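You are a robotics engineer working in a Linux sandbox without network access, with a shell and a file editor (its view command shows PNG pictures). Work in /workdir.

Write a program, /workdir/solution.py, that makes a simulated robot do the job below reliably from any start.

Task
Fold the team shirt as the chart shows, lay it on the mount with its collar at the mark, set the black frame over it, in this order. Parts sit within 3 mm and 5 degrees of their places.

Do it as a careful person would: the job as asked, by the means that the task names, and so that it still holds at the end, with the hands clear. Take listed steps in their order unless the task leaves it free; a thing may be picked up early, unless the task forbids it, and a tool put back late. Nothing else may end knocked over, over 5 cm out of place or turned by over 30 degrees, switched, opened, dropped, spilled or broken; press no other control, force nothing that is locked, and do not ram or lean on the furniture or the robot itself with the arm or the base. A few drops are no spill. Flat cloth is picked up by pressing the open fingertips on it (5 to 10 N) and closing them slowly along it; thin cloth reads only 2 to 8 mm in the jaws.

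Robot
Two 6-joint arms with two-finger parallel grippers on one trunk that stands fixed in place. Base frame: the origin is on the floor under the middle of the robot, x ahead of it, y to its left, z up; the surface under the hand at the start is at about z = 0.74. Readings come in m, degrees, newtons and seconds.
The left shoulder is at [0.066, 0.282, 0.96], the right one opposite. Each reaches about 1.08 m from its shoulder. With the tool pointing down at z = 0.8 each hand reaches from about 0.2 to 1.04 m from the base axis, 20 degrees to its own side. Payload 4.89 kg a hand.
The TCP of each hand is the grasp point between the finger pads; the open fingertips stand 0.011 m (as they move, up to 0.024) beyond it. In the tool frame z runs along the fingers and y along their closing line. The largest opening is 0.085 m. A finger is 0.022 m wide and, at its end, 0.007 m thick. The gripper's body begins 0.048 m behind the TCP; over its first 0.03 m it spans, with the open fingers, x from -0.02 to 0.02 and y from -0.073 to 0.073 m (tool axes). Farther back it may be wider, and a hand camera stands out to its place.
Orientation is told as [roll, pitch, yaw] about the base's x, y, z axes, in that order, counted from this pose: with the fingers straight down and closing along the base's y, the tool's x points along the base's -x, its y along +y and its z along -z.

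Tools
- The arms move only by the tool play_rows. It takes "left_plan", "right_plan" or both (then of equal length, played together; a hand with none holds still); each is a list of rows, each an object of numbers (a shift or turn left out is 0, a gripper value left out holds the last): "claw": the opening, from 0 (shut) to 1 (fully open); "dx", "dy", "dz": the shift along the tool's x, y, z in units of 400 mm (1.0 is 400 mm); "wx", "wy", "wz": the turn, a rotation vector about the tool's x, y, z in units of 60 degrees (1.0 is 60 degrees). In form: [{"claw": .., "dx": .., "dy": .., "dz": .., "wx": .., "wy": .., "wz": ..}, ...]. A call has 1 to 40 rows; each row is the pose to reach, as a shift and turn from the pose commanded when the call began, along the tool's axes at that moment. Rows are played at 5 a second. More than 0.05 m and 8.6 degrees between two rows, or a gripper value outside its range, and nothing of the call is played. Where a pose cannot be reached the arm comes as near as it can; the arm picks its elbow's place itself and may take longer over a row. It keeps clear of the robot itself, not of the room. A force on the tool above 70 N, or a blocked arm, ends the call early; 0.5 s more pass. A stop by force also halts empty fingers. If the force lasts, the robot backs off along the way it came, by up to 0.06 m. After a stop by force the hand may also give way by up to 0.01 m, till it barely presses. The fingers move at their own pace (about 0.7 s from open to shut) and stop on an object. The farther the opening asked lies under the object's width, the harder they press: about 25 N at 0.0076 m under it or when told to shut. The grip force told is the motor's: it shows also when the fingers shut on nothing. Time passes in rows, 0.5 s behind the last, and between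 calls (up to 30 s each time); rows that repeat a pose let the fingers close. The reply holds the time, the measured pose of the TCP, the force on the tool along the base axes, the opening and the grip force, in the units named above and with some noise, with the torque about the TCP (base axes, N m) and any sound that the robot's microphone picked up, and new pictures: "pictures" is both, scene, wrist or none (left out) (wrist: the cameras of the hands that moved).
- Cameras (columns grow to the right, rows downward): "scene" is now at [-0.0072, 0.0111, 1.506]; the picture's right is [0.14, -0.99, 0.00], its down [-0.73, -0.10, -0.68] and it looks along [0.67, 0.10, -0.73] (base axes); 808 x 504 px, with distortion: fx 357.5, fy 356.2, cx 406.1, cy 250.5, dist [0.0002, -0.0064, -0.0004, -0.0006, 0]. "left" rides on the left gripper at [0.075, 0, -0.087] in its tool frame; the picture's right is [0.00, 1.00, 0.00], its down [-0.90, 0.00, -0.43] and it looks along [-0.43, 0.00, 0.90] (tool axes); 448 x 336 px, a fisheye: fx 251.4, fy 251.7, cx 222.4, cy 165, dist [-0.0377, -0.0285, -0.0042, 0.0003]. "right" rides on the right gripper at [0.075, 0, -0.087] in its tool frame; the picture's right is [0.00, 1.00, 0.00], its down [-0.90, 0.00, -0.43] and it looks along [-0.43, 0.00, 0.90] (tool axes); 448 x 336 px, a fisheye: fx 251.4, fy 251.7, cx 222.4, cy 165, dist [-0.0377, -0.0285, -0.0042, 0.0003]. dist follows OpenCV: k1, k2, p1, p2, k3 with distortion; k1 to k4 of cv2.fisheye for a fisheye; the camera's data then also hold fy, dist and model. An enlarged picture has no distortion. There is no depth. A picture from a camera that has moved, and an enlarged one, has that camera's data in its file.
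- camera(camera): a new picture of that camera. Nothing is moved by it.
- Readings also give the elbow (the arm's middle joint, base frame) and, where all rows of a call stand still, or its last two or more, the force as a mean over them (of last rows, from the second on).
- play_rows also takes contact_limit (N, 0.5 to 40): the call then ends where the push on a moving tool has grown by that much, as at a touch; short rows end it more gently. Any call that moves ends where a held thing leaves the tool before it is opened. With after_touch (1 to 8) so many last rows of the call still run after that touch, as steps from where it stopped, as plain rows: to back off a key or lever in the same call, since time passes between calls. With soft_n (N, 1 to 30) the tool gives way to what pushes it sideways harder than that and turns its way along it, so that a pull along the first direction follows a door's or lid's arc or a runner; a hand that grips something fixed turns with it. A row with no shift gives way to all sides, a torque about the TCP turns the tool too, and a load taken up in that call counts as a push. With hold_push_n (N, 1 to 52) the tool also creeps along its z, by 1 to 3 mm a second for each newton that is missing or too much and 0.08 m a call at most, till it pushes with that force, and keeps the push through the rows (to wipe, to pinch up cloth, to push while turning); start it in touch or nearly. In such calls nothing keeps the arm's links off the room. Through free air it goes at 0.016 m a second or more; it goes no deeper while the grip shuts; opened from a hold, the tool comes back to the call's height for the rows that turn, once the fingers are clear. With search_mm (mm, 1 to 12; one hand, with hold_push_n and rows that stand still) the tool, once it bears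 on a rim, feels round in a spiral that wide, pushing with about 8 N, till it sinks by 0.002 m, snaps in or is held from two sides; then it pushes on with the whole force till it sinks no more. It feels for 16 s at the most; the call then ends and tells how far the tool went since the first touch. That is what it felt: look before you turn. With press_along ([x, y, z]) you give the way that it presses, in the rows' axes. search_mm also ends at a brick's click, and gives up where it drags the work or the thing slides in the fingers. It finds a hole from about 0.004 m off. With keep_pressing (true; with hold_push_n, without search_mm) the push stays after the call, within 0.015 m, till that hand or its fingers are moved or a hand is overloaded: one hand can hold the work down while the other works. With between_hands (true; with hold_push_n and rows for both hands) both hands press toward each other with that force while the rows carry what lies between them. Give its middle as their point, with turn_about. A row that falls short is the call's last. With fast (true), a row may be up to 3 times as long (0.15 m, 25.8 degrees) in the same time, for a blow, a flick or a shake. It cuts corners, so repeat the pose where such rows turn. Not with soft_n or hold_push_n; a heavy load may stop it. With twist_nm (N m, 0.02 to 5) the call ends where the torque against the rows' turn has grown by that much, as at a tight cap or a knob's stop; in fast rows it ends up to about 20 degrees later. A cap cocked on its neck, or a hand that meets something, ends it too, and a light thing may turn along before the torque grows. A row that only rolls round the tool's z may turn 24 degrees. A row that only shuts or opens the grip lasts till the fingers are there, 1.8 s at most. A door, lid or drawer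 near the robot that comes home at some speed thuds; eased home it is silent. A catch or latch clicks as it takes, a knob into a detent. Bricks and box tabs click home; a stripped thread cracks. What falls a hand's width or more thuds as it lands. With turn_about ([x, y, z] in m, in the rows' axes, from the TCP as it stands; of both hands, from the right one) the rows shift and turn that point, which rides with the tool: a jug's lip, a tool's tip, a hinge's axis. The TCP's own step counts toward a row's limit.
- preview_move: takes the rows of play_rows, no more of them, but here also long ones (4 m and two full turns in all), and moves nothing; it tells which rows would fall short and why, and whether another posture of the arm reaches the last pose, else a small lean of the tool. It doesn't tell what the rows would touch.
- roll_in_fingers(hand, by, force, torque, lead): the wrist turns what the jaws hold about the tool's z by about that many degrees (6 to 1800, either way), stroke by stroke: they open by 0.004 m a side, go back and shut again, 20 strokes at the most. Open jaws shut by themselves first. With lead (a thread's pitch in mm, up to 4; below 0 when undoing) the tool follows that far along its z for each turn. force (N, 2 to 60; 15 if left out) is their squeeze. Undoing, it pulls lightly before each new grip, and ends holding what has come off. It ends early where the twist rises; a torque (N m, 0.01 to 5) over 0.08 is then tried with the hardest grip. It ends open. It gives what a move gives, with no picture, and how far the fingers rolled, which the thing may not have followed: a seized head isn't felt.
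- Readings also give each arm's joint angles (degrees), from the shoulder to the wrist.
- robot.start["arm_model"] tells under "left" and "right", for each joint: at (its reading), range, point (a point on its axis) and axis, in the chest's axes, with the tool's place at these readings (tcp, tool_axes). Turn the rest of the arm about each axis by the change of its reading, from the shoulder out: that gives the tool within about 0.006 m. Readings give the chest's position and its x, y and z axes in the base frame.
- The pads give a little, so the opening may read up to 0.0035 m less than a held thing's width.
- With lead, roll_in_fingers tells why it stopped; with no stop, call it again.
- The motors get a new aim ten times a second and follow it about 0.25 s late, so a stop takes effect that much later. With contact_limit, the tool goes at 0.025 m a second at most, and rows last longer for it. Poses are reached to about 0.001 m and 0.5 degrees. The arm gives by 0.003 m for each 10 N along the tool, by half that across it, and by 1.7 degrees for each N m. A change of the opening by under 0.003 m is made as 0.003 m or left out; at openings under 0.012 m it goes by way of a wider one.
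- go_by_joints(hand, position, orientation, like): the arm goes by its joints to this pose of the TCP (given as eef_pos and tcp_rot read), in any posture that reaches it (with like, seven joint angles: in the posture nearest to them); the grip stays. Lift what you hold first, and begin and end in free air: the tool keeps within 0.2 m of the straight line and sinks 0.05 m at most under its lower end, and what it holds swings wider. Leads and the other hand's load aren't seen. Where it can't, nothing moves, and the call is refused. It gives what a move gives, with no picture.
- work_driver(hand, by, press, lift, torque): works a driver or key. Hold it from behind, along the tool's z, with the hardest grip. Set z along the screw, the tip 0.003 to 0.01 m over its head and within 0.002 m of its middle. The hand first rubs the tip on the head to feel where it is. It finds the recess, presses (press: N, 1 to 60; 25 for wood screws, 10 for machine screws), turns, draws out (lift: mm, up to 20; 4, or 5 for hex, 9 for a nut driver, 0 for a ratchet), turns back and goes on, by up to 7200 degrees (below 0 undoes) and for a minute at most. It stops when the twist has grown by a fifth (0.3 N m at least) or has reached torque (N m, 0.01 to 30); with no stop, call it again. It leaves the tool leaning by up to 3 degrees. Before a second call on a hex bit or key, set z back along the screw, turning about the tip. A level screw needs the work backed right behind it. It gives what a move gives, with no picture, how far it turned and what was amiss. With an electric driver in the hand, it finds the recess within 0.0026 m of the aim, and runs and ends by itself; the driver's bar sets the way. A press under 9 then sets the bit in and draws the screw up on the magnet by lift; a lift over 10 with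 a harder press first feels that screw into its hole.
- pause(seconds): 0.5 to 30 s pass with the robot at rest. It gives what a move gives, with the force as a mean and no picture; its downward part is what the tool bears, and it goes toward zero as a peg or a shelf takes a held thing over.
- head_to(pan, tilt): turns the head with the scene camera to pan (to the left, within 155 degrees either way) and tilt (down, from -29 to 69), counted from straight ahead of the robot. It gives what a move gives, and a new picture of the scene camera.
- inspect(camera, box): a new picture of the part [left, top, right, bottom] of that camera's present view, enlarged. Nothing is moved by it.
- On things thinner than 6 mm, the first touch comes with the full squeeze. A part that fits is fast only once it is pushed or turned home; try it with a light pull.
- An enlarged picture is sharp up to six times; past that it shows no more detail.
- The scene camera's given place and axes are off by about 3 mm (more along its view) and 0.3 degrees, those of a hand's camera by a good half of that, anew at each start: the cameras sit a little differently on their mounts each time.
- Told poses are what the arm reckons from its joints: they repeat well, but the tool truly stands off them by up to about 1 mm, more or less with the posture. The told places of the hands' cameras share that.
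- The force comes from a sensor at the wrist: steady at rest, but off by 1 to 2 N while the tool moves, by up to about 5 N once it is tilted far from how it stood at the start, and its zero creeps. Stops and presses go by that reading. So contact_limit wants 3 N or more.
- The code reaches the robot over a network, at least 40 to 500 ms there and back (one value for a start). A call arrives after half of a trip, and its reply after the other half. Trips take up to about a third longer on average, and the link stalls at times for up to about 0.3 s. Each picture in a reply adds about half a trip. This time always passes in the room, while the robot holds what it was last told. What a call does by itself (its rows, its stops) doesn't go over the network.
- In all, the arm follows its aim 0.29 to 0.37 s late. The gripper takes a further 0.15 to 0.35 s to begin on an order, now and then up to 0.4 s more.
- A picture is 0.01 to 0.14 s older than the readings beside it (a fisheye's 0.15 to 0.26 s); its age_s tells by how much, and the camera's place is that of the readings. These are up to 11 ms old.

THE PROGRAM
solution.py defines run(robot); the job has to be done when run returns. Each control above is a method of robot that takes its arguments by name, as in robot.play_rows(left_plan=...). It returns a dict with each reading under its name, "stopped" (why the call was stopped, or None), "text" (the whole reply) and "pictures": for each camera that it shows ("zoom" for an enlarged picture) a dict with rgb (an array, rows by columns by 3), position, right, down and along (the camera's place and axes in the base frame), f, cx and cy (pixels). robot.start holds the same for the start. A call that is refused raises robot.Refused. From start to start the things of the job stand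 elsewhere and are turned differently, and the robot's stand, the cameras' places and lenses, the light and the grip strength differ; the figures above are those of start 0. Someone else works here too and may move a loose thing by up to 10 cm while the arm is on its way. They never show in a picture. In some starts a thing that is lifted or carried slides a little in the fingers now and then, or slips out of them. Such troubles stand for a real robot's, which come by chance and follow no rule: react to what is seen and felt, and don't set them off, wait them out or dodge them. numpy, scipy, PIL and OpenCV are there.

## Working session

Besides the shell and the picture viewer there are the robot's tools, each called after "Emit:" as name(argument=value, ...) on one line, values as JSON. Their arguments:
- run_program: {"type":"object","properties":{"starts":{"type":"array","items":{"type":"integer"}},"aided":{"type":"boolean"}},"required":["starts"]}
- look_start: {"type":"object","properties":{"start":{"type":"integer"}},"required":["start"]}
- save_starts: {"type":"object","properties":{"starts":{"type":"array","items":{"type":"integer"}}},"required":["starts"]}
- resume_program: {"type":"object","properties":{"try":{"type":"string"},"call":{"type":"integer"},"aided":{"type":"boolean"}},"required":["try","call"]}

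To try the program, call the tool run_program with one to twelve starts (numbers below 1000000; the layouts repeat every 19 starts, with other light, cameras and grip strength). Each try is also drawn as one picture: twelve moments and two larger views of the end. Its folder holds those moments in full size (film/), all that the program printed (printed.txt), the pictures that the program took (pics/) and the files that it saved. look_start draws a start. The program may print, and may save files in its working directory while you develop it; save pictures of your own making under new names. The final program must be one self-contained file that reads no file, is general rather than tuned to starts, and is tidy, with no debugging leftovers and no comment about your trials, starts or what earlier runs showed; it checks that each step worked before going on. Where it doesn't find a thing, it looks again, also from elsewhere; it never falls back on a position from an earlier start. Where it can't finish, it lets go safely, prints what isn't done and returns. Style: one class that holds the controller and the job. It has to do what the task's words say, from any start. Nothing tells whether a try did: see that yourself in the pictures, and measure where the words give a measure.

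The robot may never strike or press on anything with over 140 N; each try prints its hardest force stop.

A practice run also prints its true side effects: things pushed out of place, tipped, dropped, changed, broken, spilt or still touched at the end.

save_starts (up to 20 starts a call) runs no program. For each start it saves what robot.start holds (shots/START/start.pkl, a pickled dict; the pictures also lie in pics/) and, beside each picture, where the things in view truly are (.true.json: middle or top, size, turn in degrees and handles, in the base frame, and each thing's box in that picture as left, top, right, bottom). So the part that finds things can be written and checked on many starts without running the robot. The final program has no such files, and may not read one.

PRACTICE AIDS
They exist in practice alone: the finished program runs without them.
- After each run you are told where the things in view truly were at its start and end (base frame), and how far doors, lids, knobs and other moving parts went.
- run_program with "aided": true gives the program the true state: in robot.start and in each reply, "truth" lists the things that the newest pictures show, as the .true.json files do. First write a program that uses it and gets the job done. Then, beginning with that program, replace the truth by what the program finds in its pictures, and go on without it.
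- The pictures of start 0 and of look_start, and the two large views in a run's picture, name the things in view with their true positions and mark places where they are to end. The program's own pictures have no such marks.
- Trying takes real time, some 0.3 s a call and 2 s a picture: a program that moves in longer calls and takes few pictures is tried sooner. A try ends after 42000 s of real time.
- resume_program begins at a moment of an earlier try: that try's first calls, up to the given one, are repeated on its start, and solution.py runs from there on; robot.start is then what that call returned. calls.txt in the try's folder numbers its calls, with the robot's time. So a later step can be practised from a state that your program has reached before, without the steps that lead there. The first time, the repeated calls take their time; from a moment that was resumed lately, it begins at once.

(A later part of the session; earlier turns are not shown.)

View /workdir/runs/003_start0/pics/004_zoom.png

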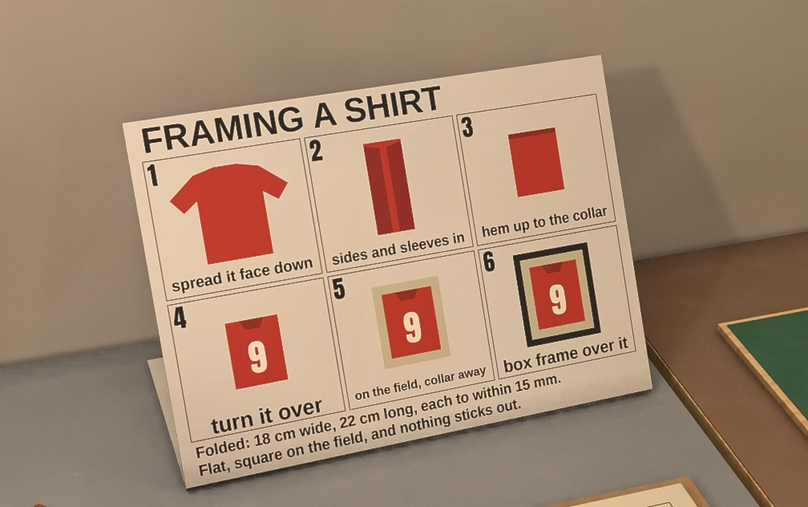

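View /workdir/runs/003_start0/pics/003_scene.png

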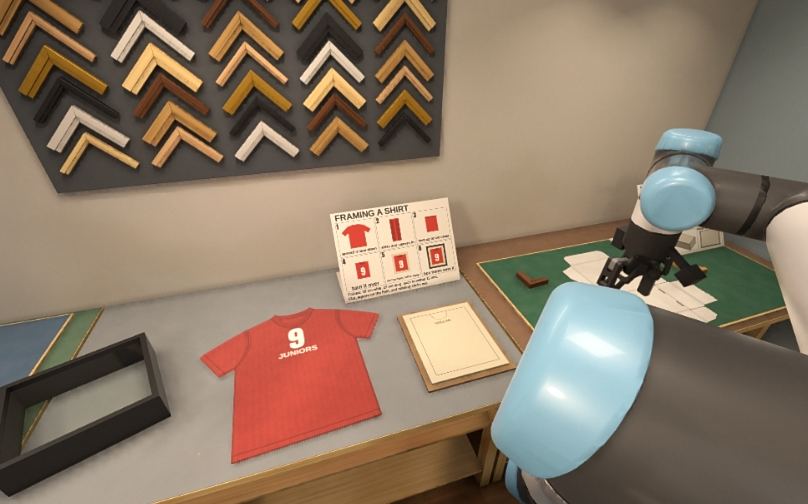

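View /workdir/runs/003_start0/film.png

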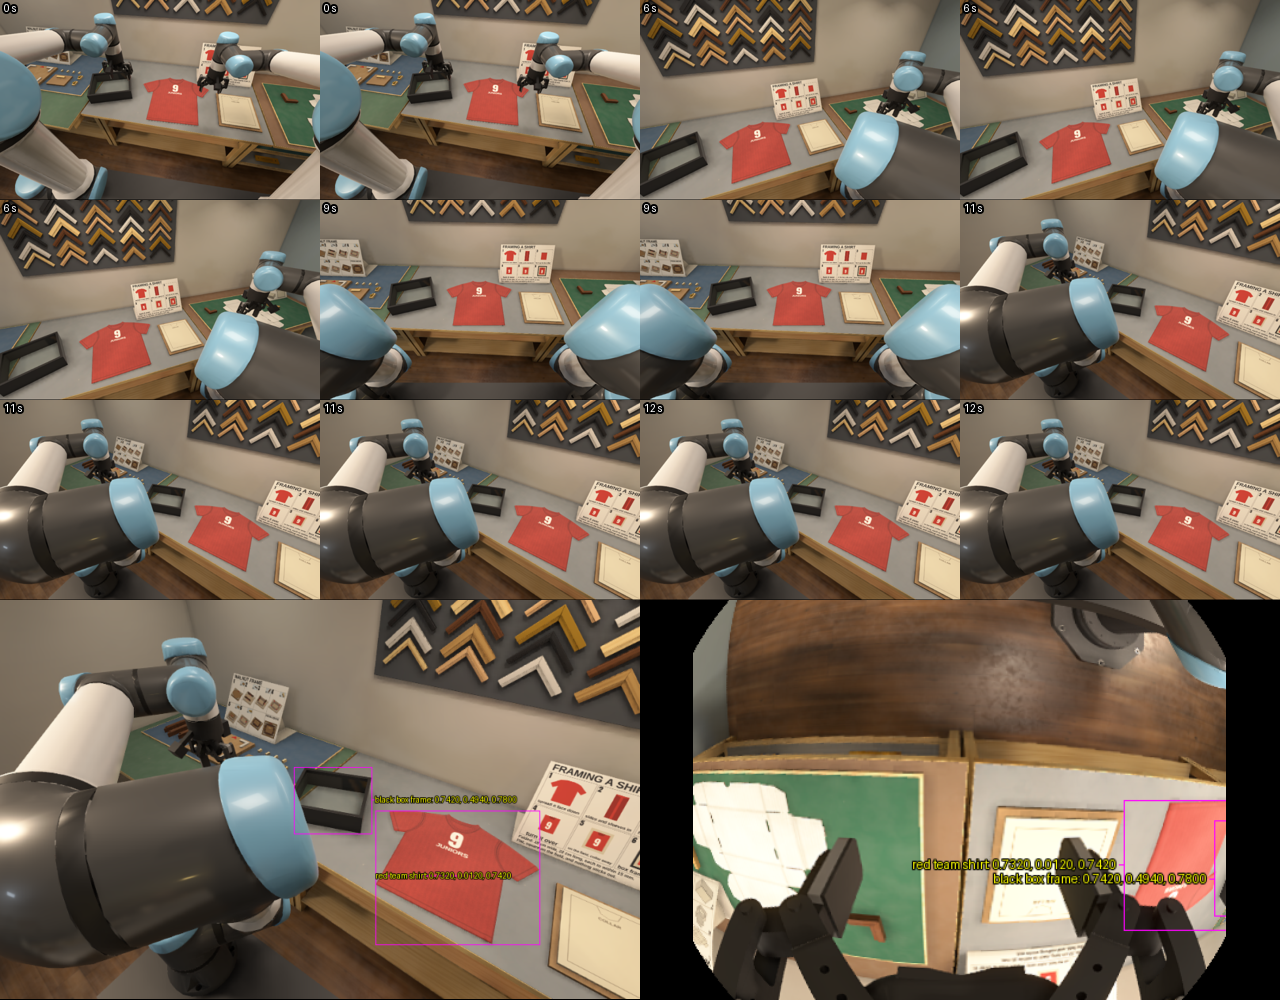

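View /workdir/runs/003_start0/pics/011_zoom.png

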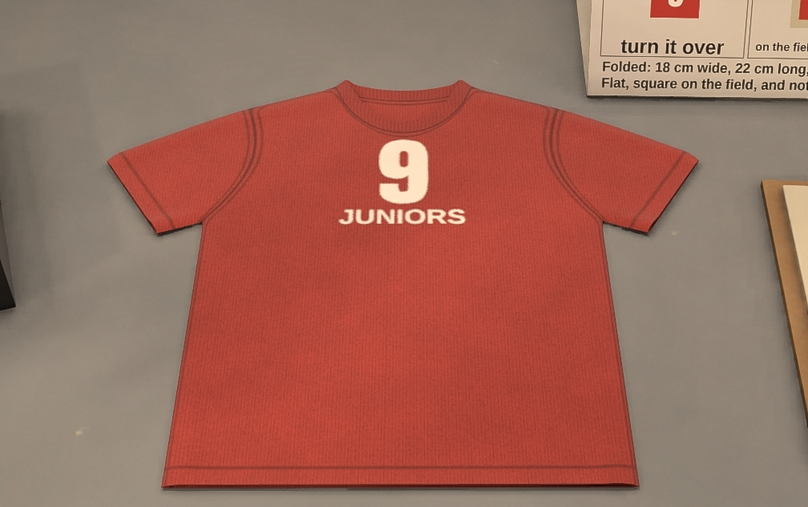

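View /workdir/runs/003_start0/pics/009_zoom.png

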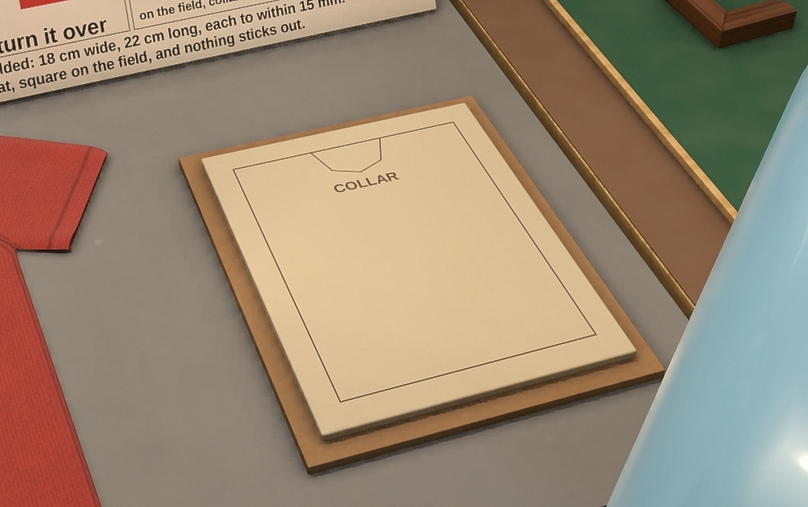

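View /workdir/runs/003_start0/pics/013_zoom.png

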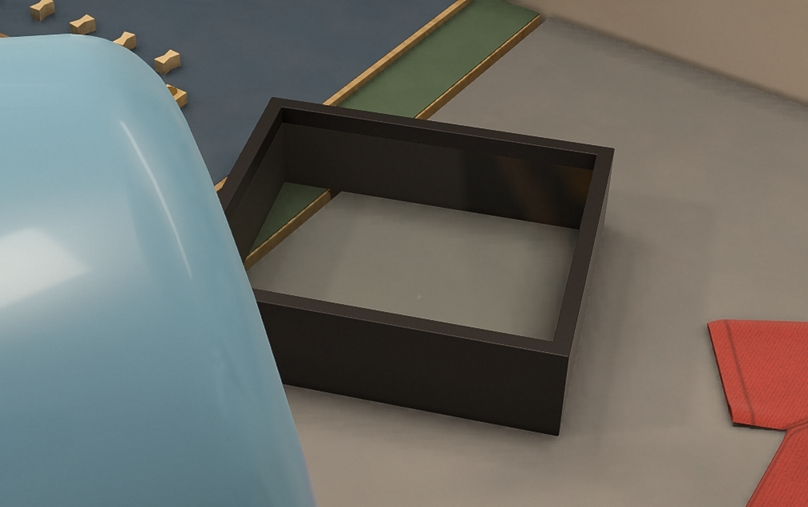

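```bash
cd /workdir; python3 -c "
import cv2,numpy as np
ims=[cv2.resize(cv2.imread(f'shots/{i}/pics/000_scene.png')[60:380,150:750],(400,213),interpolation=cv2.INTER_AREA) for i in range(19)]
ims.append(np.zeros_like(ims[0]))
cv2.imwrite('/tmp/all.png',np.vstack([np.hstack(ims[i*4:i*4+4]) for i in range(5)]))
"
```

```text
(no output)
```

View /tmp/all.png

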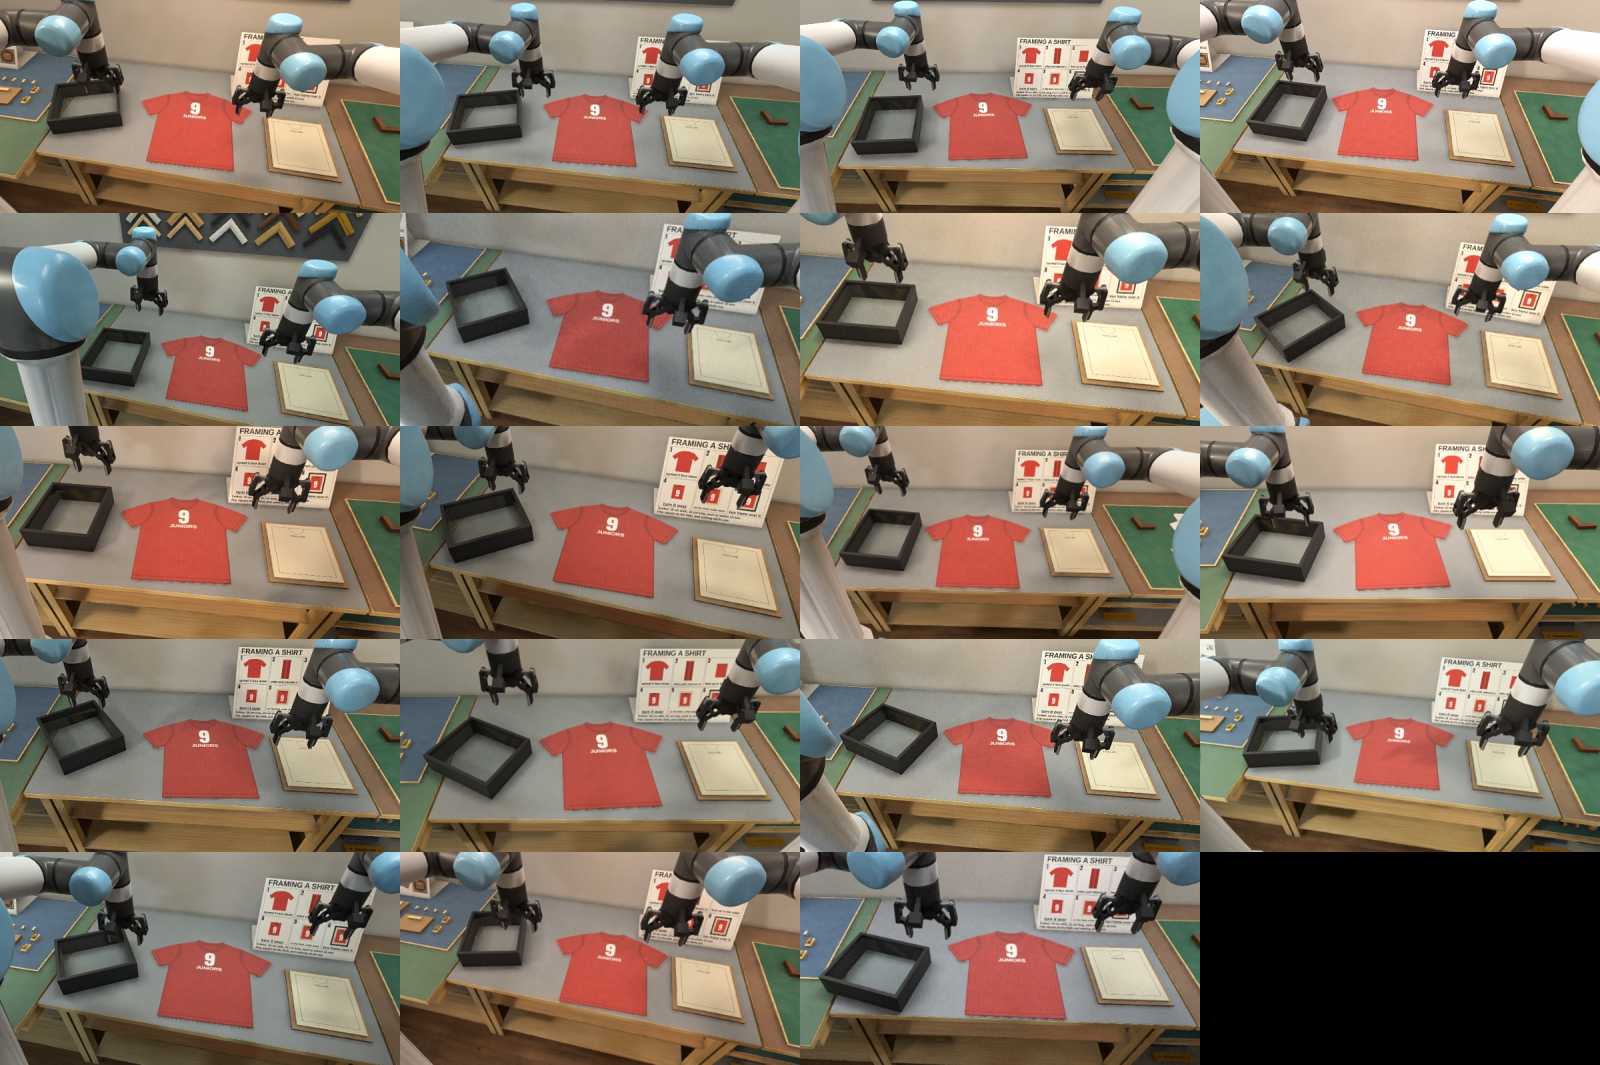

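```bash
cd /workdir; mkdir -p dev
cat > dev/lib.py <<'EOF'
import numpy as np, cv2, os, time, pickle
from scipy.spatial.transform import Rotation as Rot, Slerp
R0=np.diag([-1.,1,-1])
HANDS=('left','right')
def rpy(r=0,p=0,y=0): return Rot.from_euler('xyz',[r,p,y],degrees=True).as_matrix()@R0
def to_rpy(R): return Rot.from_matrix(R@R0).as_euler('xyz',degrees=True)
def A(*a): return np.array(a,float)
class Bot:
    def __init__(s,robot):
        s.r=robot; s.last=dict(robot.start); s.t0=time.time(); s.n=0
        s.claw={h:min(1,s.last[h+'_gripper_width']/0.085) for h in HANDS} if 'left_gripper_width' in s.last else {}
    def take(s,rep,tag=''):
        s.last.update(rep)
        if 'left_eef_pos' in rep and tag is not None:
            print(f"[{tag}] t={rep['t']} wall={time.time()-s.t0:.0f} stop={rep['stopped']}",*[f"| {h[0]} {rep[h+'_eef_pos']} r{rep[h+'_tcp_rot']} F{rep[h+'_contact_force']} w{rep[h+'_gripper_width']} g{rep[h+'_grasp_force']}" for h in HANDS])
        return rep
    def pos(s,h): return np.array(s.last[h+'_eef_pos'],float)
    def rot(s,h): return rpy(*s.last[h+'_tcp_rot'])
    def rows(s,h,poses):
        p0,Rr=s.pos(h),s.rot(h); out=[]
        for p,R,c in poses:
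            d=Rr.T@(p-p0)/0.4; w=np.degrees(Rot.from_matrix(Rr.T@R).as_rotvec())/60
            row=dict(dx=d[0],dy=d[1],dz=d[2],wx=w[0],wy=w[1],wz=w[2])
            if c is not None: row['claw']=c
            out.append({k:float(v) for k,v in row.items()})
        return out
    def dense(s,ways,step=0.04,turn=7.5):
        """ways: hand -> list of (p,R,claw)"""
        cur={h:(s.pos(h),s.rot(h)) for h in ways}; out={h:[] for h in ways}
        for i in range(len(next(iter(ways.values())))):
            n=1
            for h in ways:
                p,R,c=ways[h][i]
                if R is None: R=cur[h][1]
                n=max(n,int(np.ceil(np.linalg.norm(p-cur[h][0])/step-1e-6)),int(np.ceil(np.degrees(Rot.from_matrix(cur[h][1].T@R).magnitude())/turn-1e-6)))
            for h in ways:
                p,R,c=ways[h][i]
                if R is None: R=cur[h][1]
                rv=Rot.from_matrix(cur[h][1].T@R).as_rotvec()
                for k in range(1,n+1):
                    out[h].append((cur[h][0]+(p-cur[h][0])*k/n,cur[h][1]@Rot.from_rotvec(rv*k/n).as_matrix(),c))
                cur[h]=(np.array(p,float),R)
        return out
    def move(s,ways,step=0.04,turn=7.5,tag='',pics=None,**kw):
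        d=s.dense(ways,step,turn); n=len(next(iter(d.values())))
        for i in range(0,n,40):
            args={h+'_plan':s.rows(h,d[h][i:i+40]) for h in d}
            if pics and i+40>=n: args['pictures']=pics
            rep=s.take(s.r.play_rows(**args,**kw),tag)
            if rep['stopped']: print(rep['text'][:300]); break
        return rep
    def still(s,claws,tag='',**kw):
        args={h+'_plan':[{'claw':float(c)} for c in cl] for h,cl in claws.items()}
        return s.take(s.r.play_rows(**args,**kw),tag)
    def zoom(s,pts,margin=0.05,cam='scene'):
        p=s.last['pictures'][cam] if cam in s.last['pictures'] else s.cam
        s.cam=p
        d=np.array(pts)-p['position']; z=d@p['along']
        u=p['cx']+p['f']*(d@p['right'])/z; v=p['cy']+p['f']*(d@p['down'])/z
        m=margin*p['f']/z.mean()
        box=[int(max(0,u.min()-m)),int(max(0,v.min()-m)),int(min(807,u.max()+m)),int(min(503,v.max()+m))]
        return s.take(s.r.inspect(camera=cam,box=box))
def thing(rep,name):
    for t in rep['truth']:
        if name in t['name']: return t
EOF
cat > dev/e1.py <<'EOF'
def run(robot):
    print(os.getcwd())
    b=Bot(robot); sh=thing(robot.start,'team shirt'); print(sh)
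    c=np.array(sh['own_corners']); hem=(c[0]+c[1])/2; neck=np.array(sh['neck'])
    U=neck-hem; U[2]=0; U/=np.linalg.norm(U); V=A(-U[1],U[0],0); yaw=np.degrees(np.arctan2(U[1],U[0]))
    P=lambda u,v,z: A(*(hem+u*U+v*V)[:2],0.74+z)
    b.take(robot.head_to(pan=0,tilt=45))
    box=[P(0,.25,0),P(0,-.25,0),P(.45,.25,0),P(.45,-.25,0)]
    R=rpy(0,0,yaw+90); R2=rpy(0,0,yaw-90)
    sg={'left':1,'right':-1}; Rs={'left':R2,'right':R}
    b.move({h:[(P(0.035,sg[h]*.13,.15),Rs[h],.5),(P(0.035,sg[h]*.13,.04),Rs[h],.5)] for h in HANDS},tag='above',pics='both')
    b.move({h:[(P(0.035,sg[h]*.13,.0),Rs[h],.5)] for h in HANDS},tag='touch',contact_limit=4,step=0.01)
    b.still({h:[.5]*5 for h in HANDS},hold_push_n=7,tag='press',pictures='both')
    b.still({h:np.linspace(.45,0,10).tolist()+[0,0] for h in HANDS},hold_push_n=7,tag='close',pictures='both')
    b.zoom(box)
    b.move({h:[(P(0.05,sg[h]*.13,.08),Rs[h],None)] for h in HANDS},tag='lift',pics='both',step=.02)
    b.zoom(box)
    b.move({h:[(P(0.25,sg[h]*.13,.35),Rs[h],None),(P(0.25,sg[h]*.13,.50),Rs[h],None)] for h in HANDS},tag='lift',pics='both',step=.03)
    b.move({h:[(P(-0.10,sg[h]*.13,.50),Rs[h],None),(P(-0.10,sg[h]*.13,.2),Rs[h],None)] for h in HANDS},tag='back',pics='both',step=.03)
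    b.move({h:[(P(0.15,sg[h]*.13,.1),Rs[h],None),(P(0.40,sg[h]*.13,.04),Rs[h],None)] for h in HANDS},tag='drag',pics='both',step=.03)
    b.zoom(box)
    b.still({h:[.5]*4 for h in HANDS},tag='open')
    b.move({h:[(P(0.44,sg[h]*.13,.08),Rs[h],None),(P(0.2,sg[h]*.35,.3),Rs[h],None)] for h in HANDS},tag='away',pics='both')
    print(b.zoom(box)['truth'])
EOF
cat dev/lib.py dev/e1.py > solution.py
```

```text
(no output)
```

Emit:
run_program(starts=[0], aided=true)

```text
start 0: the program ran to its end; ended at 38 s after 15 calls; force stops 0; side effects: none; picture: runs/004_start0/film.png
truly, at the start (base frame, m): red team shirt middle [0.732, 0.012, 0.742], its own corners (two of the hem, then the upper outer ends) [[0.499, 0.178, 0.742], [0.5, -0.155, 0.742], [0.847, -0.24, 0.743], [0.845, 0.265, 0.743]], the middle of its top edge [0.934, 0.013, 0.742], 100% lying open; black box frame middle [0.742, 0.494, 0.78], turned -162.0 degrees; shirt mount middle [0.656, -0.415, 0.748], turned -93.0 degrees
truly, at the end (base frame, m): red team shirt middle [0.731, 0.015, 0.744], its own corners (two of the hem, then the upper outer ends) [[0.893, 0.177, 0.75], [0.886, -0.143, 0.753], [0.601, -0.136, 0.759], [0.61, 0.193, 0.762]], the middle of its top edge [0.533, 0.013, 0.742], 90% lying open; black box frame middle [0.742, 0.494, 0.78], turned -162.0 degrees; shirt chart middle [1.016, -0.369, 0.873], turned -91.0 degrees; shirt mount middle [0.656, -0.415, 0.748], turned -93.0 degrees
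torque: [-0.17, -0.08, -0.02]
left_gripper_width: 0.0428
left_grasp_force: 0.6
left_joint angles: [16.3, 29.7, 0.0, 115.6, 145.4, 90.0, -73.4]
left_elbow: [0.26, 0.3541, 1.329]
rig
[press] t=9.3 wall=34 stop=None | l [0.5348, 0.1414, 0.7642] r[0.1, 0.0, -89.7] F[-0.9, 1.5, 5.9] w0.0428 g0.2 | r [0.5356, -0.1178, 0.7643] r[0.1, 0.1, 90.3] F[-1.1, -1.1, 7.6] w0.0424 g0.7
[close] t=15.1 wall=97 stop=None | l [0.5349, 0.1413, 0.7666] r[0.0, -0.1, -89.8] F[-2.0, 0.6, 7.5] w0.004 g25.4 | r [0.5359, -0.1176, 0.7666] r[0.0, -0.3, 90.0] F[-0.3, 1.5, 7.5] w0.004 g24.6
[lift] t=17.1 wall=122 stop=None | l [0.5487, 0.1417, 0.817] r[-0.1, -0.1, -89.8] F[-0.3, 0.1, -0.6] w0.004 g25.1 | r [0.5493, -0.1184, 0.8173] r[0.0, 0.3, 90.5] F[0.1, 0.3, -0.3] w0.004 g24.0
[lift] t=22.4 wall=187 stop=None | l [0.7474, 0.1416, 1.2389] r[0.0, -0.1, -89.8] F[-0.2, 0.3, -0.7] w0.004 g24.9 | r [0.748, -0.1189, 1.2298] r[-0.4, -0.4, 90.0] F[-0.2, 0.5, -0.4] w0.004 g24.5
[back] t=28.0 wall=255 stop=None | l [0.4002, 0.142, 0.9413] r[0.1, 0.3, -89.8] F[-0.8, -1.0, -0.3] w0.004 g25.4 | r [0.3989, -0.1208, 0.9403] r[-0.1, 0.1, 90.0] F[0.0, 0.8, 0.6] w0.004 g24.8
[drag] t=33.0 wall=322 stop=None | l [0.8988, 0.143, 0.7796] r[-0.3, -0.1, -89.9] F[-0.5, 0.4, 0.5] w0.004 g25.1 | r [0.9001, -0.1149, 0.7784] r[0.1, 0.2, 90.5] F[-0.1, -0.1, 0.0] w0.004 g25.5
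[open] t=36.0 wall=356 stop=None | l [0.8985, 0.1429, 0.7793] r[-0.2, -0.1, -89.9] F[0.7, -0.5, 0.1] w0.0428 g0.0 | r [0.8999, -0.115, 0.7781] r[0.1, 0.2, 90.5] F[-0.4, -0.6, 0.3] w0.0428 g0.0
[away] t=37.4 wall=369 stop=None | l [0.9394, 0.1437, 0.8198] r[0.3, -0.1, -89.9] F[-0.8, 0.7, 0.3] w0.0428 g0.1 | r [0.9315, -0.1181, 0.8127] r[-0.2, -0.2, 90.1] F[-0.3, -0.6, 0.1] w0.0428 g0.1
[{'name': 'red team shirt', 'centre': [0.731, 0.015, 0.744], 'corners': [[0.918, -0.146, 0.746], [0.926, 0.175, 0.751], [0.595, 0.221, 0.744], [0.59, -0.182, 0.744]], 'top_z': 0.763, 'own_corners': [[0.893, 0.177, 0.75], [0.886, -0.143, 0.753], [0.601, -0.136, 0.759], [0.61, 0.193, 0.762]], 'lies_open': 0.9, 'neck': [0.533, 0.013, 0.742]}, {'name': 'black box frame', 'centre': [0.742, 0.494, 0.78], 'size': [0.252, 0.292, 0.08], 'yaw': -162.0, 'tilt': 0, 'foot_top_z': [0.74, 0.82]}, {'name': 'shirt chart', 'centre': [1.016, -0.369, 0.873], 'size': [0.42, 0.193, 0.265], 'yaw': -91.0, 'tilt': 0, 'foot_top_z': [0.74, 1.005]}, {'name': 'shirt mount', 'centre': [0.656, -0.415, 0.748], 'size': [0.252, 0.292, 0.016], 'yaw': -93.0, 'tilt': 0, 'foot_top_z': [0.74, 0.756]}]
```

```bash
cd /workdir; cut -c1-420 runs/004_start0/printed.txt | head -30; ls runs/004_start0/pics | grep png | tr '\n' ' '; ls runs/004_start0/film
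```

```text
/workdir/runs/004_start0
{'name': 'red team shirt', 'centre': [0.732, 0.012, 0.742], 'corners': [[0.847, -0.24, 0.743], [0.845, 0.265, 0.743], [0.499, 0.178, 0.742], [0.5, -0.155, 0.742]], 'top_z': 0.748, 'own_corners': [[0.499, 0.178, 0.742], [0.5, -0.155, 0.742], [0.847, -0.24, 0.743], [0.845, 0.265, 0.743]], 'lies_open': 1.0, 'neck': [0.934, 0.013, 0.742]}
[] t=1.2 wall=1 stop=None | l [0.5541, 0.3091, 1.0291] r[0.0, 0.0, 0.0] F[-0.1, -0.4, 0.0] w0.0853 g0.1 | r [0.5738, -0.1719, 0.9777] r[0.0, 0.0, 0.0] F[0.1, 0.1, -0.3] w0.0853 g0.1
[above] t=5.4 wall=5 stop=None | l [0.534, 0.1411, 0.78] r[0.1, 0.0, -89.8] F[-0.5, 0.6, 0.0] w0.0428 g0.0 | r [0.5345, -0.1181, 0.7798] r[0.2, 0.1, 90.3] F[0.3, -0.7, 0.1] w0.0424 g0.1
[touch] t=7.5 wall=14 stop=stopped in row 4 (right hand): the force on the tool changed by as much as was asked; the commanded pose now lies on the row's line, as far along as the tool got | l [0.5348, 0.1414, 0.7646] r[0.0, 0.0, -89.7] F[-1.1, 1.1, 2.6] w0.0428 g0.6 | r [0.5356, -0.1178, 0.7648] r[0.2, 0.1, 90.3] F[-0.4, -0.3, 2.8] w0.0424 g0.4
t: 7.5
left_eef_pos: [0.5348, 0.1414, 0.7646]
left_tcp_rot: [0.0, 0.0, -89.7]
left_contact_force: [-1.1, 1.1, 2.6]
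left_torque: [-0.17, -0.08, -0.02]
left_gripper_width: 0.0428
left_grasp_force: 0.6
left_joint angles: [16.3, 29.7, 0.0, 115.6, 145.4, 90.0, -73.4]
left_elbow: [0.26, 0.3541, 1.329]
rig
[press] t=9.3 wall=34 stop=None | l [0.5348, 0.1414, 0.7642] r[0.1, 0.0, -89.7] F[-0.9, 1.5, 5.9] w0.0428 g0.2 | r [0.5356, -0.1178, 0.7643] r[0.1, 0.1, 90.3] F[-1.1, -1.1, 7.6] w0.0424 g0.7
[close] t=15.1 wall=97 stop=None | l [0.5349, 0.1413, 0.7666] r[0.0, -0.1, -89.8] F[-2.0, 0.6, 7.5] w0.004 g25.4 | r [0.5359, -0.1176, 0.7666] r[0.0, -0.3, 90.0] F[-0.3, 1.5, 7.5] w0.004 g24.6
[lift] t=17.1 wall=122 stop=None | l [0.5487, 0.1417, 0.817] r[-0.1, -0.1, -89.8] F[-0.3, 0.1, -0.6] w0.004 g25.1 | r [0.5493, -0.1184, 0.8173] r[0.0, 0.3, 90.5] F[0.1, 0.3, -0.3] w0.004 g24.0
[lift] t=22.4 wall=187 stop=None | l [0.7474, 0.1416, 1.2389] r[0.0, -0.1, -89.8] F[-0.2, 0.3, -0.7] w0.004 g24.9 | r [0.748, -0.1189, 1.2298] r[-0.4, -0.4, 90.0] F[-0.2, 0.5, -0.4] w0.004 g24.5
[back] t=28.0 wall=255 stop=None | l [0.4002, 0.142, 0.9413] r[0.1, 0.3, -89.8] F[-0.8, -1.0, -0.3] w0.004 g25.4 | r [0.3989, -0.1208, 0.9403] r[-0.1, 0.1, 90.0] F[0.0, 0.8, 0.6] w0.004 g24.8
[drag] t=33.0 wall=322 stop=None | l [0.8988, 0.143, 0.7796] r[-0.3, -0.1, -89.9] F[-0.5, 0.4, 0.5] w0.004 g25.1 | r [0.9001, -0.1149, 0.7784] r[0.1, 0.2, 90.5] F[-0.1, -0.1, 0.0] w0.004 g25.5
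[open] t=36.0 wall=356 stop=None | l [0.8985, 0.1429, 0.7793] r[-0.2, -0.1, -89.9] F[0.7, -0.5, 0.1] w0.0428 g0.0 | r [0.8999, -0.115, 0.7781] r[0.1, 0.2, 90.5] F[-0.4, -0.6, 0.3] w0.0428 g0.0
[away] t=37.4 wall=369 stop=None | l [0.9394, 0.1437, 0.8198] r[0.3, -0.1, -89.9] F[-0.8, 0.7, 0.3] w0.0428 g0.1 | r [0.9315, -0.1181, 0.8127] r[-0.2, -0.2, 90.1] F[-0.3, -0.6, 0.1] w0.0428 g0.1
[{'name': 'red team shirt', 'centre': [0.731, 0.015, 0.744], 'corners': [[0.918, -0.146, 0.746], [0.926, 0.175, 0.751], [0.595, 0.221, 0.744], [0.59, -0.182, 0.744]], 'top_z': 0.763, 'own_corners': [[0.893, 0.177, 0.75], [0.886, -0.143, 0.753], [0.601, -0.136, 0.759], [0.61, 0.193, 0.762]], 'lies_open': 0.9, 'neck': [0.533, 0.013, 0.742]}, {'name': 'black box frame', 'centre': [0.742, 0.494, 0.78], 'size': [0.252, 0.
000_left.png 000_right.png 000_scene.png 001_scene.png 002_left.png 002_right.png 002_scene.png 004_left.png 004_right.png 004_scene.png 005_left.png 005_right.png 005_scene.png 006_zoom.png 007_left.png 007_right.png 007_scene.png 008_zoom.png 009_left.png 009_right.png 009_scene.png 010_left.png 010_right.png 010_scene.png 011_left.png 011_right.png 011_scene.png 012_zoom.png 014_left.png 014_right.png 014_scene.png 015_zoom.png 00_0s.png
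01_1s.png
02_5s.png
03_9s.png
04_15s.png
05_17s.png
06_17s.png
07_22s.png
08_28s.png
09_33s.png
10_37s.png
11_38s.png
```

View /workdir/runs/004_start0/film.png

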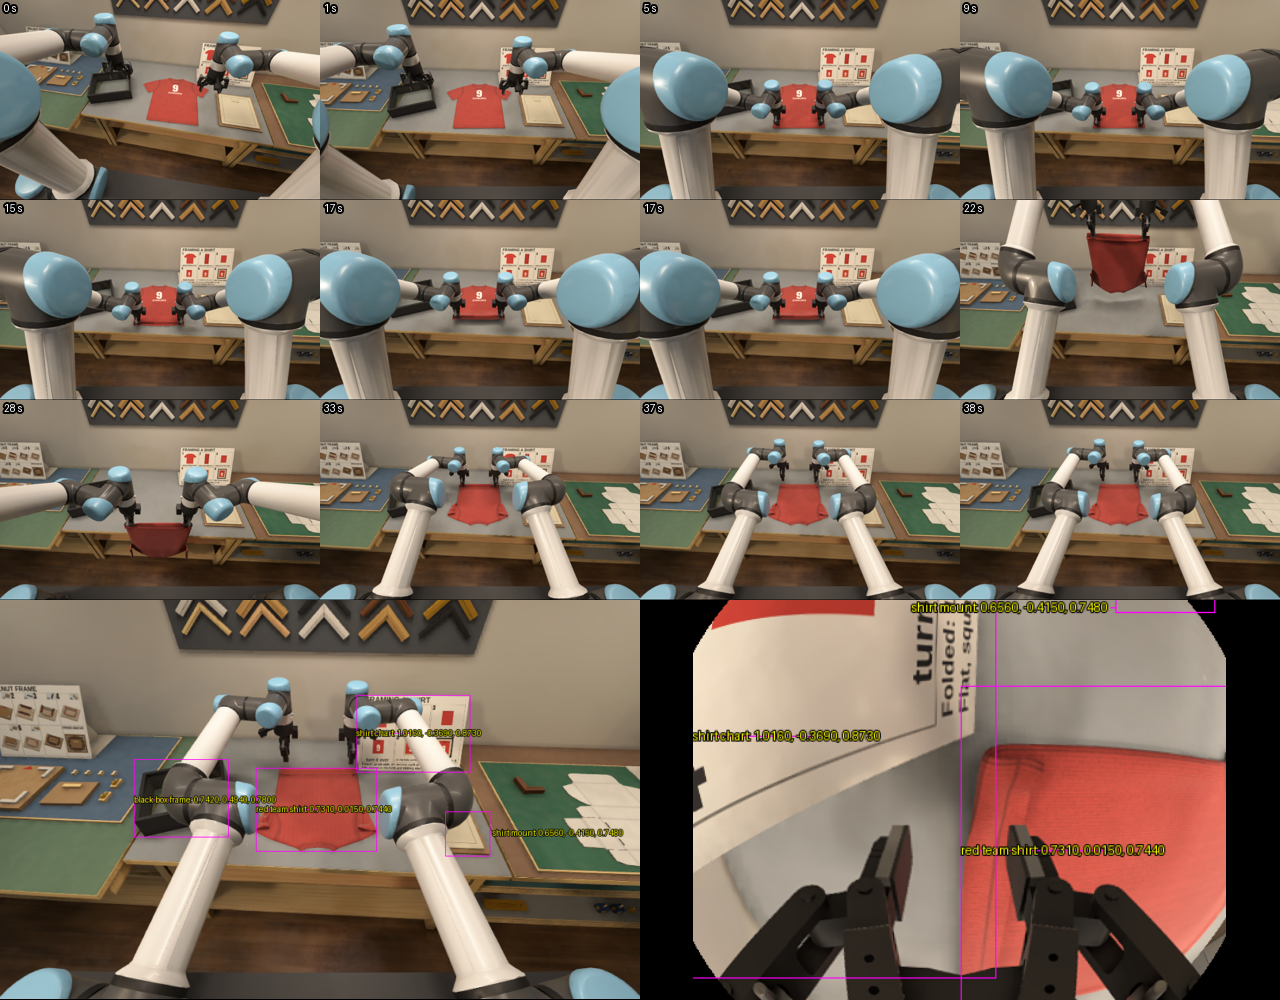

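```bash
cd /workdir; cat > dev/mont.py <<'EOF'
import sys,cv2,numpy as np
# mont.py out cols w files...
out=sys.argv[1]; cols=int(sys.argv[2]); w=int(sys.argv[3]); ims=[]
for f in sys.argv[4:]:
    im=cv2.imread(f); im=cv2.resize(im,(w,int(im.shape[0]*w/im.shape[1])),interpolation=cv2.INTER_AREA)
    cv2.putText(im,'/'.join(f.split('/')[-3:]).replace('/pics','').replace('.png',''),(3,13),0,0.45,(0,255,255),1); ims.append(im)
rows=[]
for i in range(0,len(ims),cols):
    r=ims[i:i+cols]; h=max(x.shape[0] for x in r)
    r=[np.pad(x,((0,h-x.shape[0]),(0,0),(0,0))) for x in r]+[np.zeros((h,w,3),np.uint8)]*(cols-len(r))
    rows.append(np.hstack(r))
cv2.imwrite(out,np.vstack(rows))
EOF
cd runs/004_start0/pics; python3 /workdir/dev/mont.py /tmp/m.png 3 448 004_right.png 005_right.png 007_right.png 009_right.png 011_right.png 014_left.png 008_zoom.png 012_zoom.png 015_zoom.png
```

```text
(no output)
```

View /tmp/m.png

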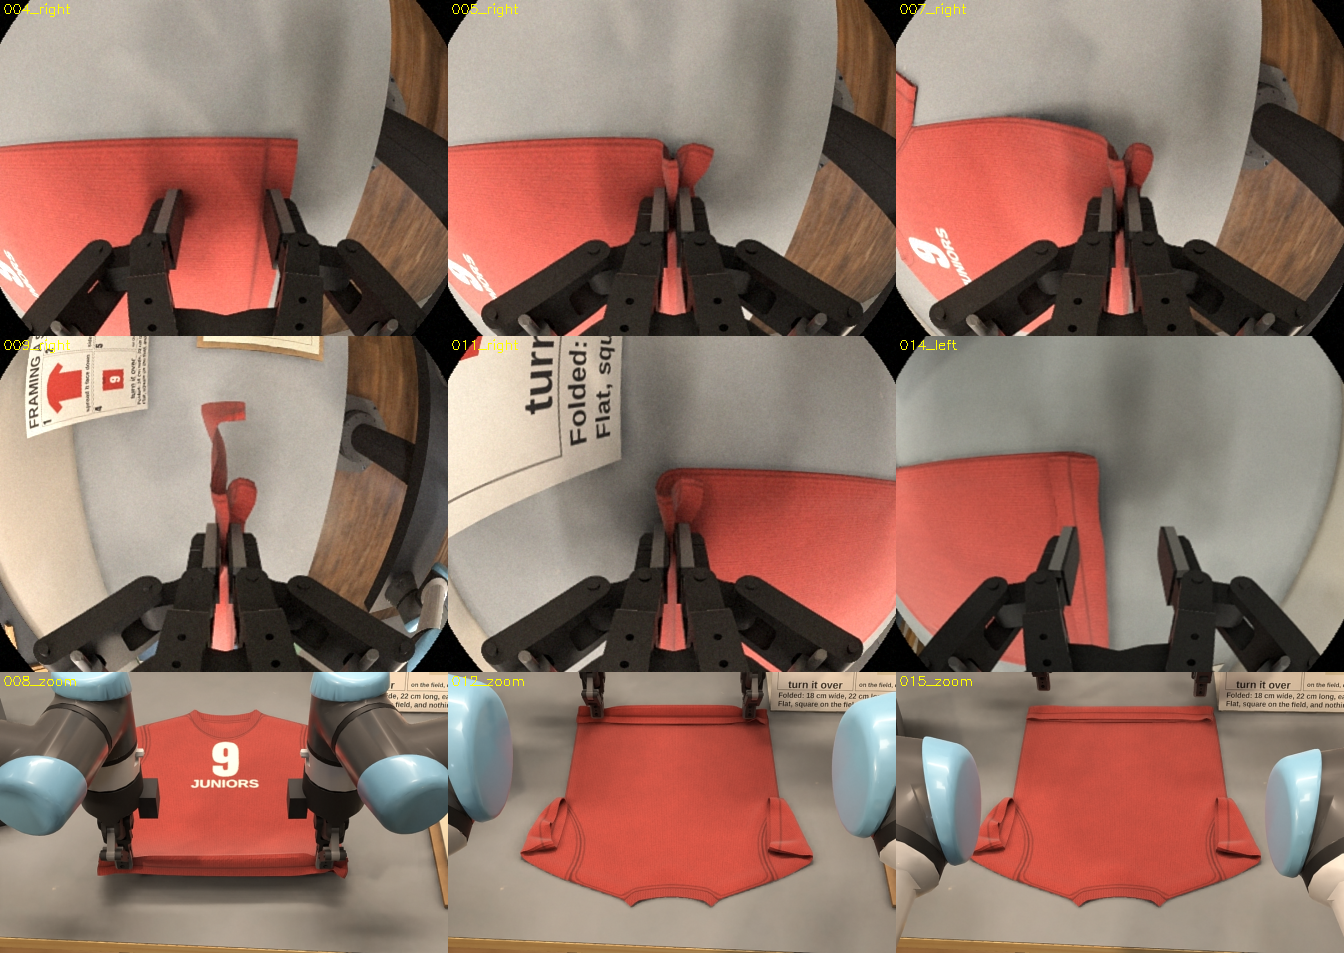

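View /workdir/runs/004_start0/pics/012_zoom.png

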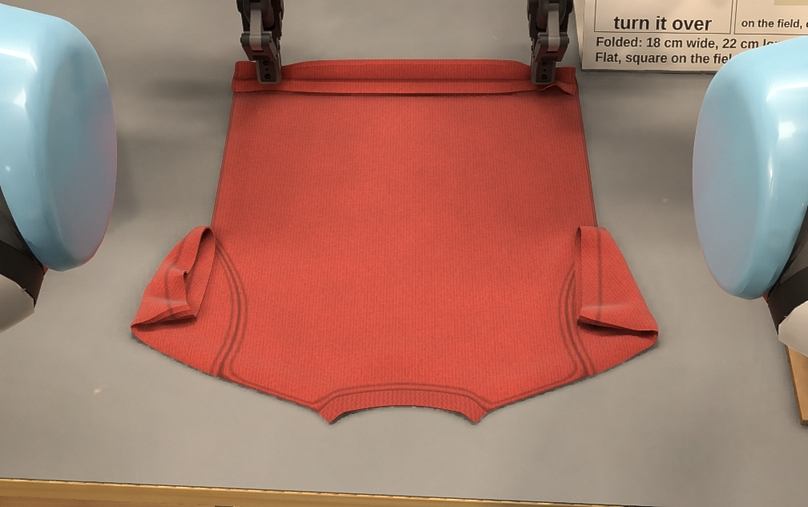

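```bash
cd /workdir/runs/004_start0/pics; python3 -c "
import cv2,numpy as np
a=cv2.imread('009_scene.png')[0:300,260:560]; b=cv2.imread('010_scene.png')[170:470,260:560]
cv2.imwrite('/tmp/m.png',cv2.resize(np.hstack([a,b]),None,fx=2,fy=2,interpolation=cv2.INTER_CUBIC))"
```

```text
(no output)
```

View /tmp/m.png

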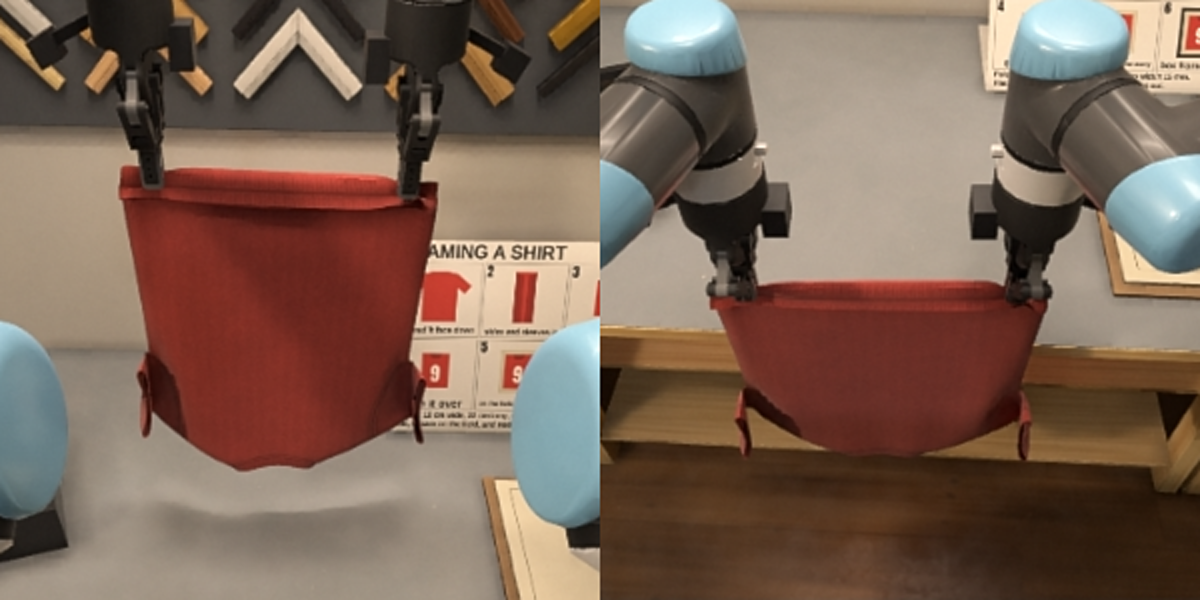

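```bash
cd /workdir
cat > dev/vis.py <<'EOF'
import numpy as np, cv2, json
def load(path):
    c=json.load(open(path.replace('.png','.json'))); c={k:(np.array(v) if isinstance(v,list) else v) for k,v in c.items()}
    c['rgb']=cv2.imread(path)[:,:,::-1].copy(); return c
def project(c,X):
    d=np.asarray(X,float)-c['position']; z=d@c['along']; x=d@c['right']/z; y=d@c['down']/z
    m=c.get('model'); r2=x*x+y*y
    if m=='fisheye':
        k=c['dist']; r=np.sqrt(r2)+1e-12; t=np.arctan(r); t2=t*t
        s=t*(1+t2*(k[0]+t2*(k[1]+t2*(k[2]+t2*k[3]))))/r; x,y=x*s,y*s
    elif m=='radial':
        k1,k2,p1,p2,k3=c['dist']; s=1+r2*(k1+r2*(k2+r2*k3))
        x,y=x*s+2*p1*x*y+p2*(r2+2*x*x),y*s+p1*(r2+2*y*y)+2*p2*x*y
    u=c['cx']+c['f']*x; v=c['cy']+c.get('fy',c['f'])*y
    return np.stack([np.where(z>0.01,u,-1e4),np.where(z>0.01,v,-1e4)],-1)
def ortho(c,o,yaw,ur,vr,z,res=0.001):
    """up = +u, left = +v"""
    U=np.array([np.cos(np.radians(yaw)),np.sin(np.radians(yaw)),0]); V=np.array([-U[1],U[0],0])
    u=np.arange(ur[1],ur[0],-res); v=np.arange(vr[1],vr[0],-res)
    X=np.array([o[0],o[1],z])+u[:,None,None]*U+v[None,:,None]*V
    m=project(c,X).astype(np.float32)
    return cv2.remap(c['rgb'],m[...,0],m[...,1],cv2.INTER_LINEAR)
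def grid(im,ur,vr,res=0.001,step=0.05):
    im=im.copy()
    for u in np.arange(np.ceil(ur[0]/step)*step,ur[1],step):
        y=int(round((ur[1]-u)/res)); cv2.line(im,(0,y),(im.shape[1],y),(0,255,255),1); cv2.putText(im,f'{u:.2f}',(0,y-2),0,.35,(0,0,255))
    for v in np.arange(np.ceil(vr[0]/step)*step,vr[1],step):
        x=int(round((vr[1]-v)/res)); cv2.line(im,(x,0),(x,im.shape[0]),(0,255,255),1); cv2.putText(im,f'{v:.2f}',(x+2,10),0,.35,(0,0,255))
    return im
EOF
python3 -c "
import sys; sys.path.insert(0,'dev')
from vis import *
c=load('runs/003_start0/pics/011_zoom.png')
im=ortho(c,(0.4995,0.0115),0.2,(-.03,.47),(-.28,.28),0.743)
r=im.astype(int); m=((r[...,0]-r[...,1])>50).astype(np.uint8)
cn=max(cv2.findContours(m,cv2.RETR_EXTERNAL,cv2.CHAIN_APPROX_NONE)[0],key=cv2.contourArea)
for p in cv2.approxPolyDP(cn,1.5,True)[:,0]: print(round(.47-p[1]/1000,3),round(.28-p[0]/1000,3),end=' | ')
a=grid(im,(-.03,.47),(-.28,.28))
c=load('runs/003_start0/pics/009_zoom.png')
b=grid(ortho(c,(0.656,-0.415),-3,(-.16,.16),(-.14,.14),0.756,0.00064),(-.16,.16),(-.14,.14),0.00064)
cv2.imwrite('/tmp/m.png',np.hstack([a[:500],b[:500]])[:,:,::-1])
"
```

```text
0.347 0.26 | 0.34 0.262 | 0.253 0.207 | 0.266 0.172 | 0.263 0.169 | 0.059 0.169 | 0.002 0.167 | 0.003 -0.165 | 0.264 -0.166 | 0.266 -0.168 | 0.26 -0.18 | 0.253 -0.204 | 0.341 -0.259 | 0.352 -0.251 | 0.384 -0.197 | 0.408 -0.151 | 0.411 -0.139 | 0.415 -0.134 | 0.443 -0.064 | 0.455 -0.053 | 0.446 -0.041 | 0.439 -0.009 | 0.441 0.026 | 0.446 0.044 | 0.455 0.056 | 0.443 0.067 | 0.417 0.134 | 0.412 0.142 | 0.41 0.152 | 0.396 0.18 | 0.357 0.248 | 
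```

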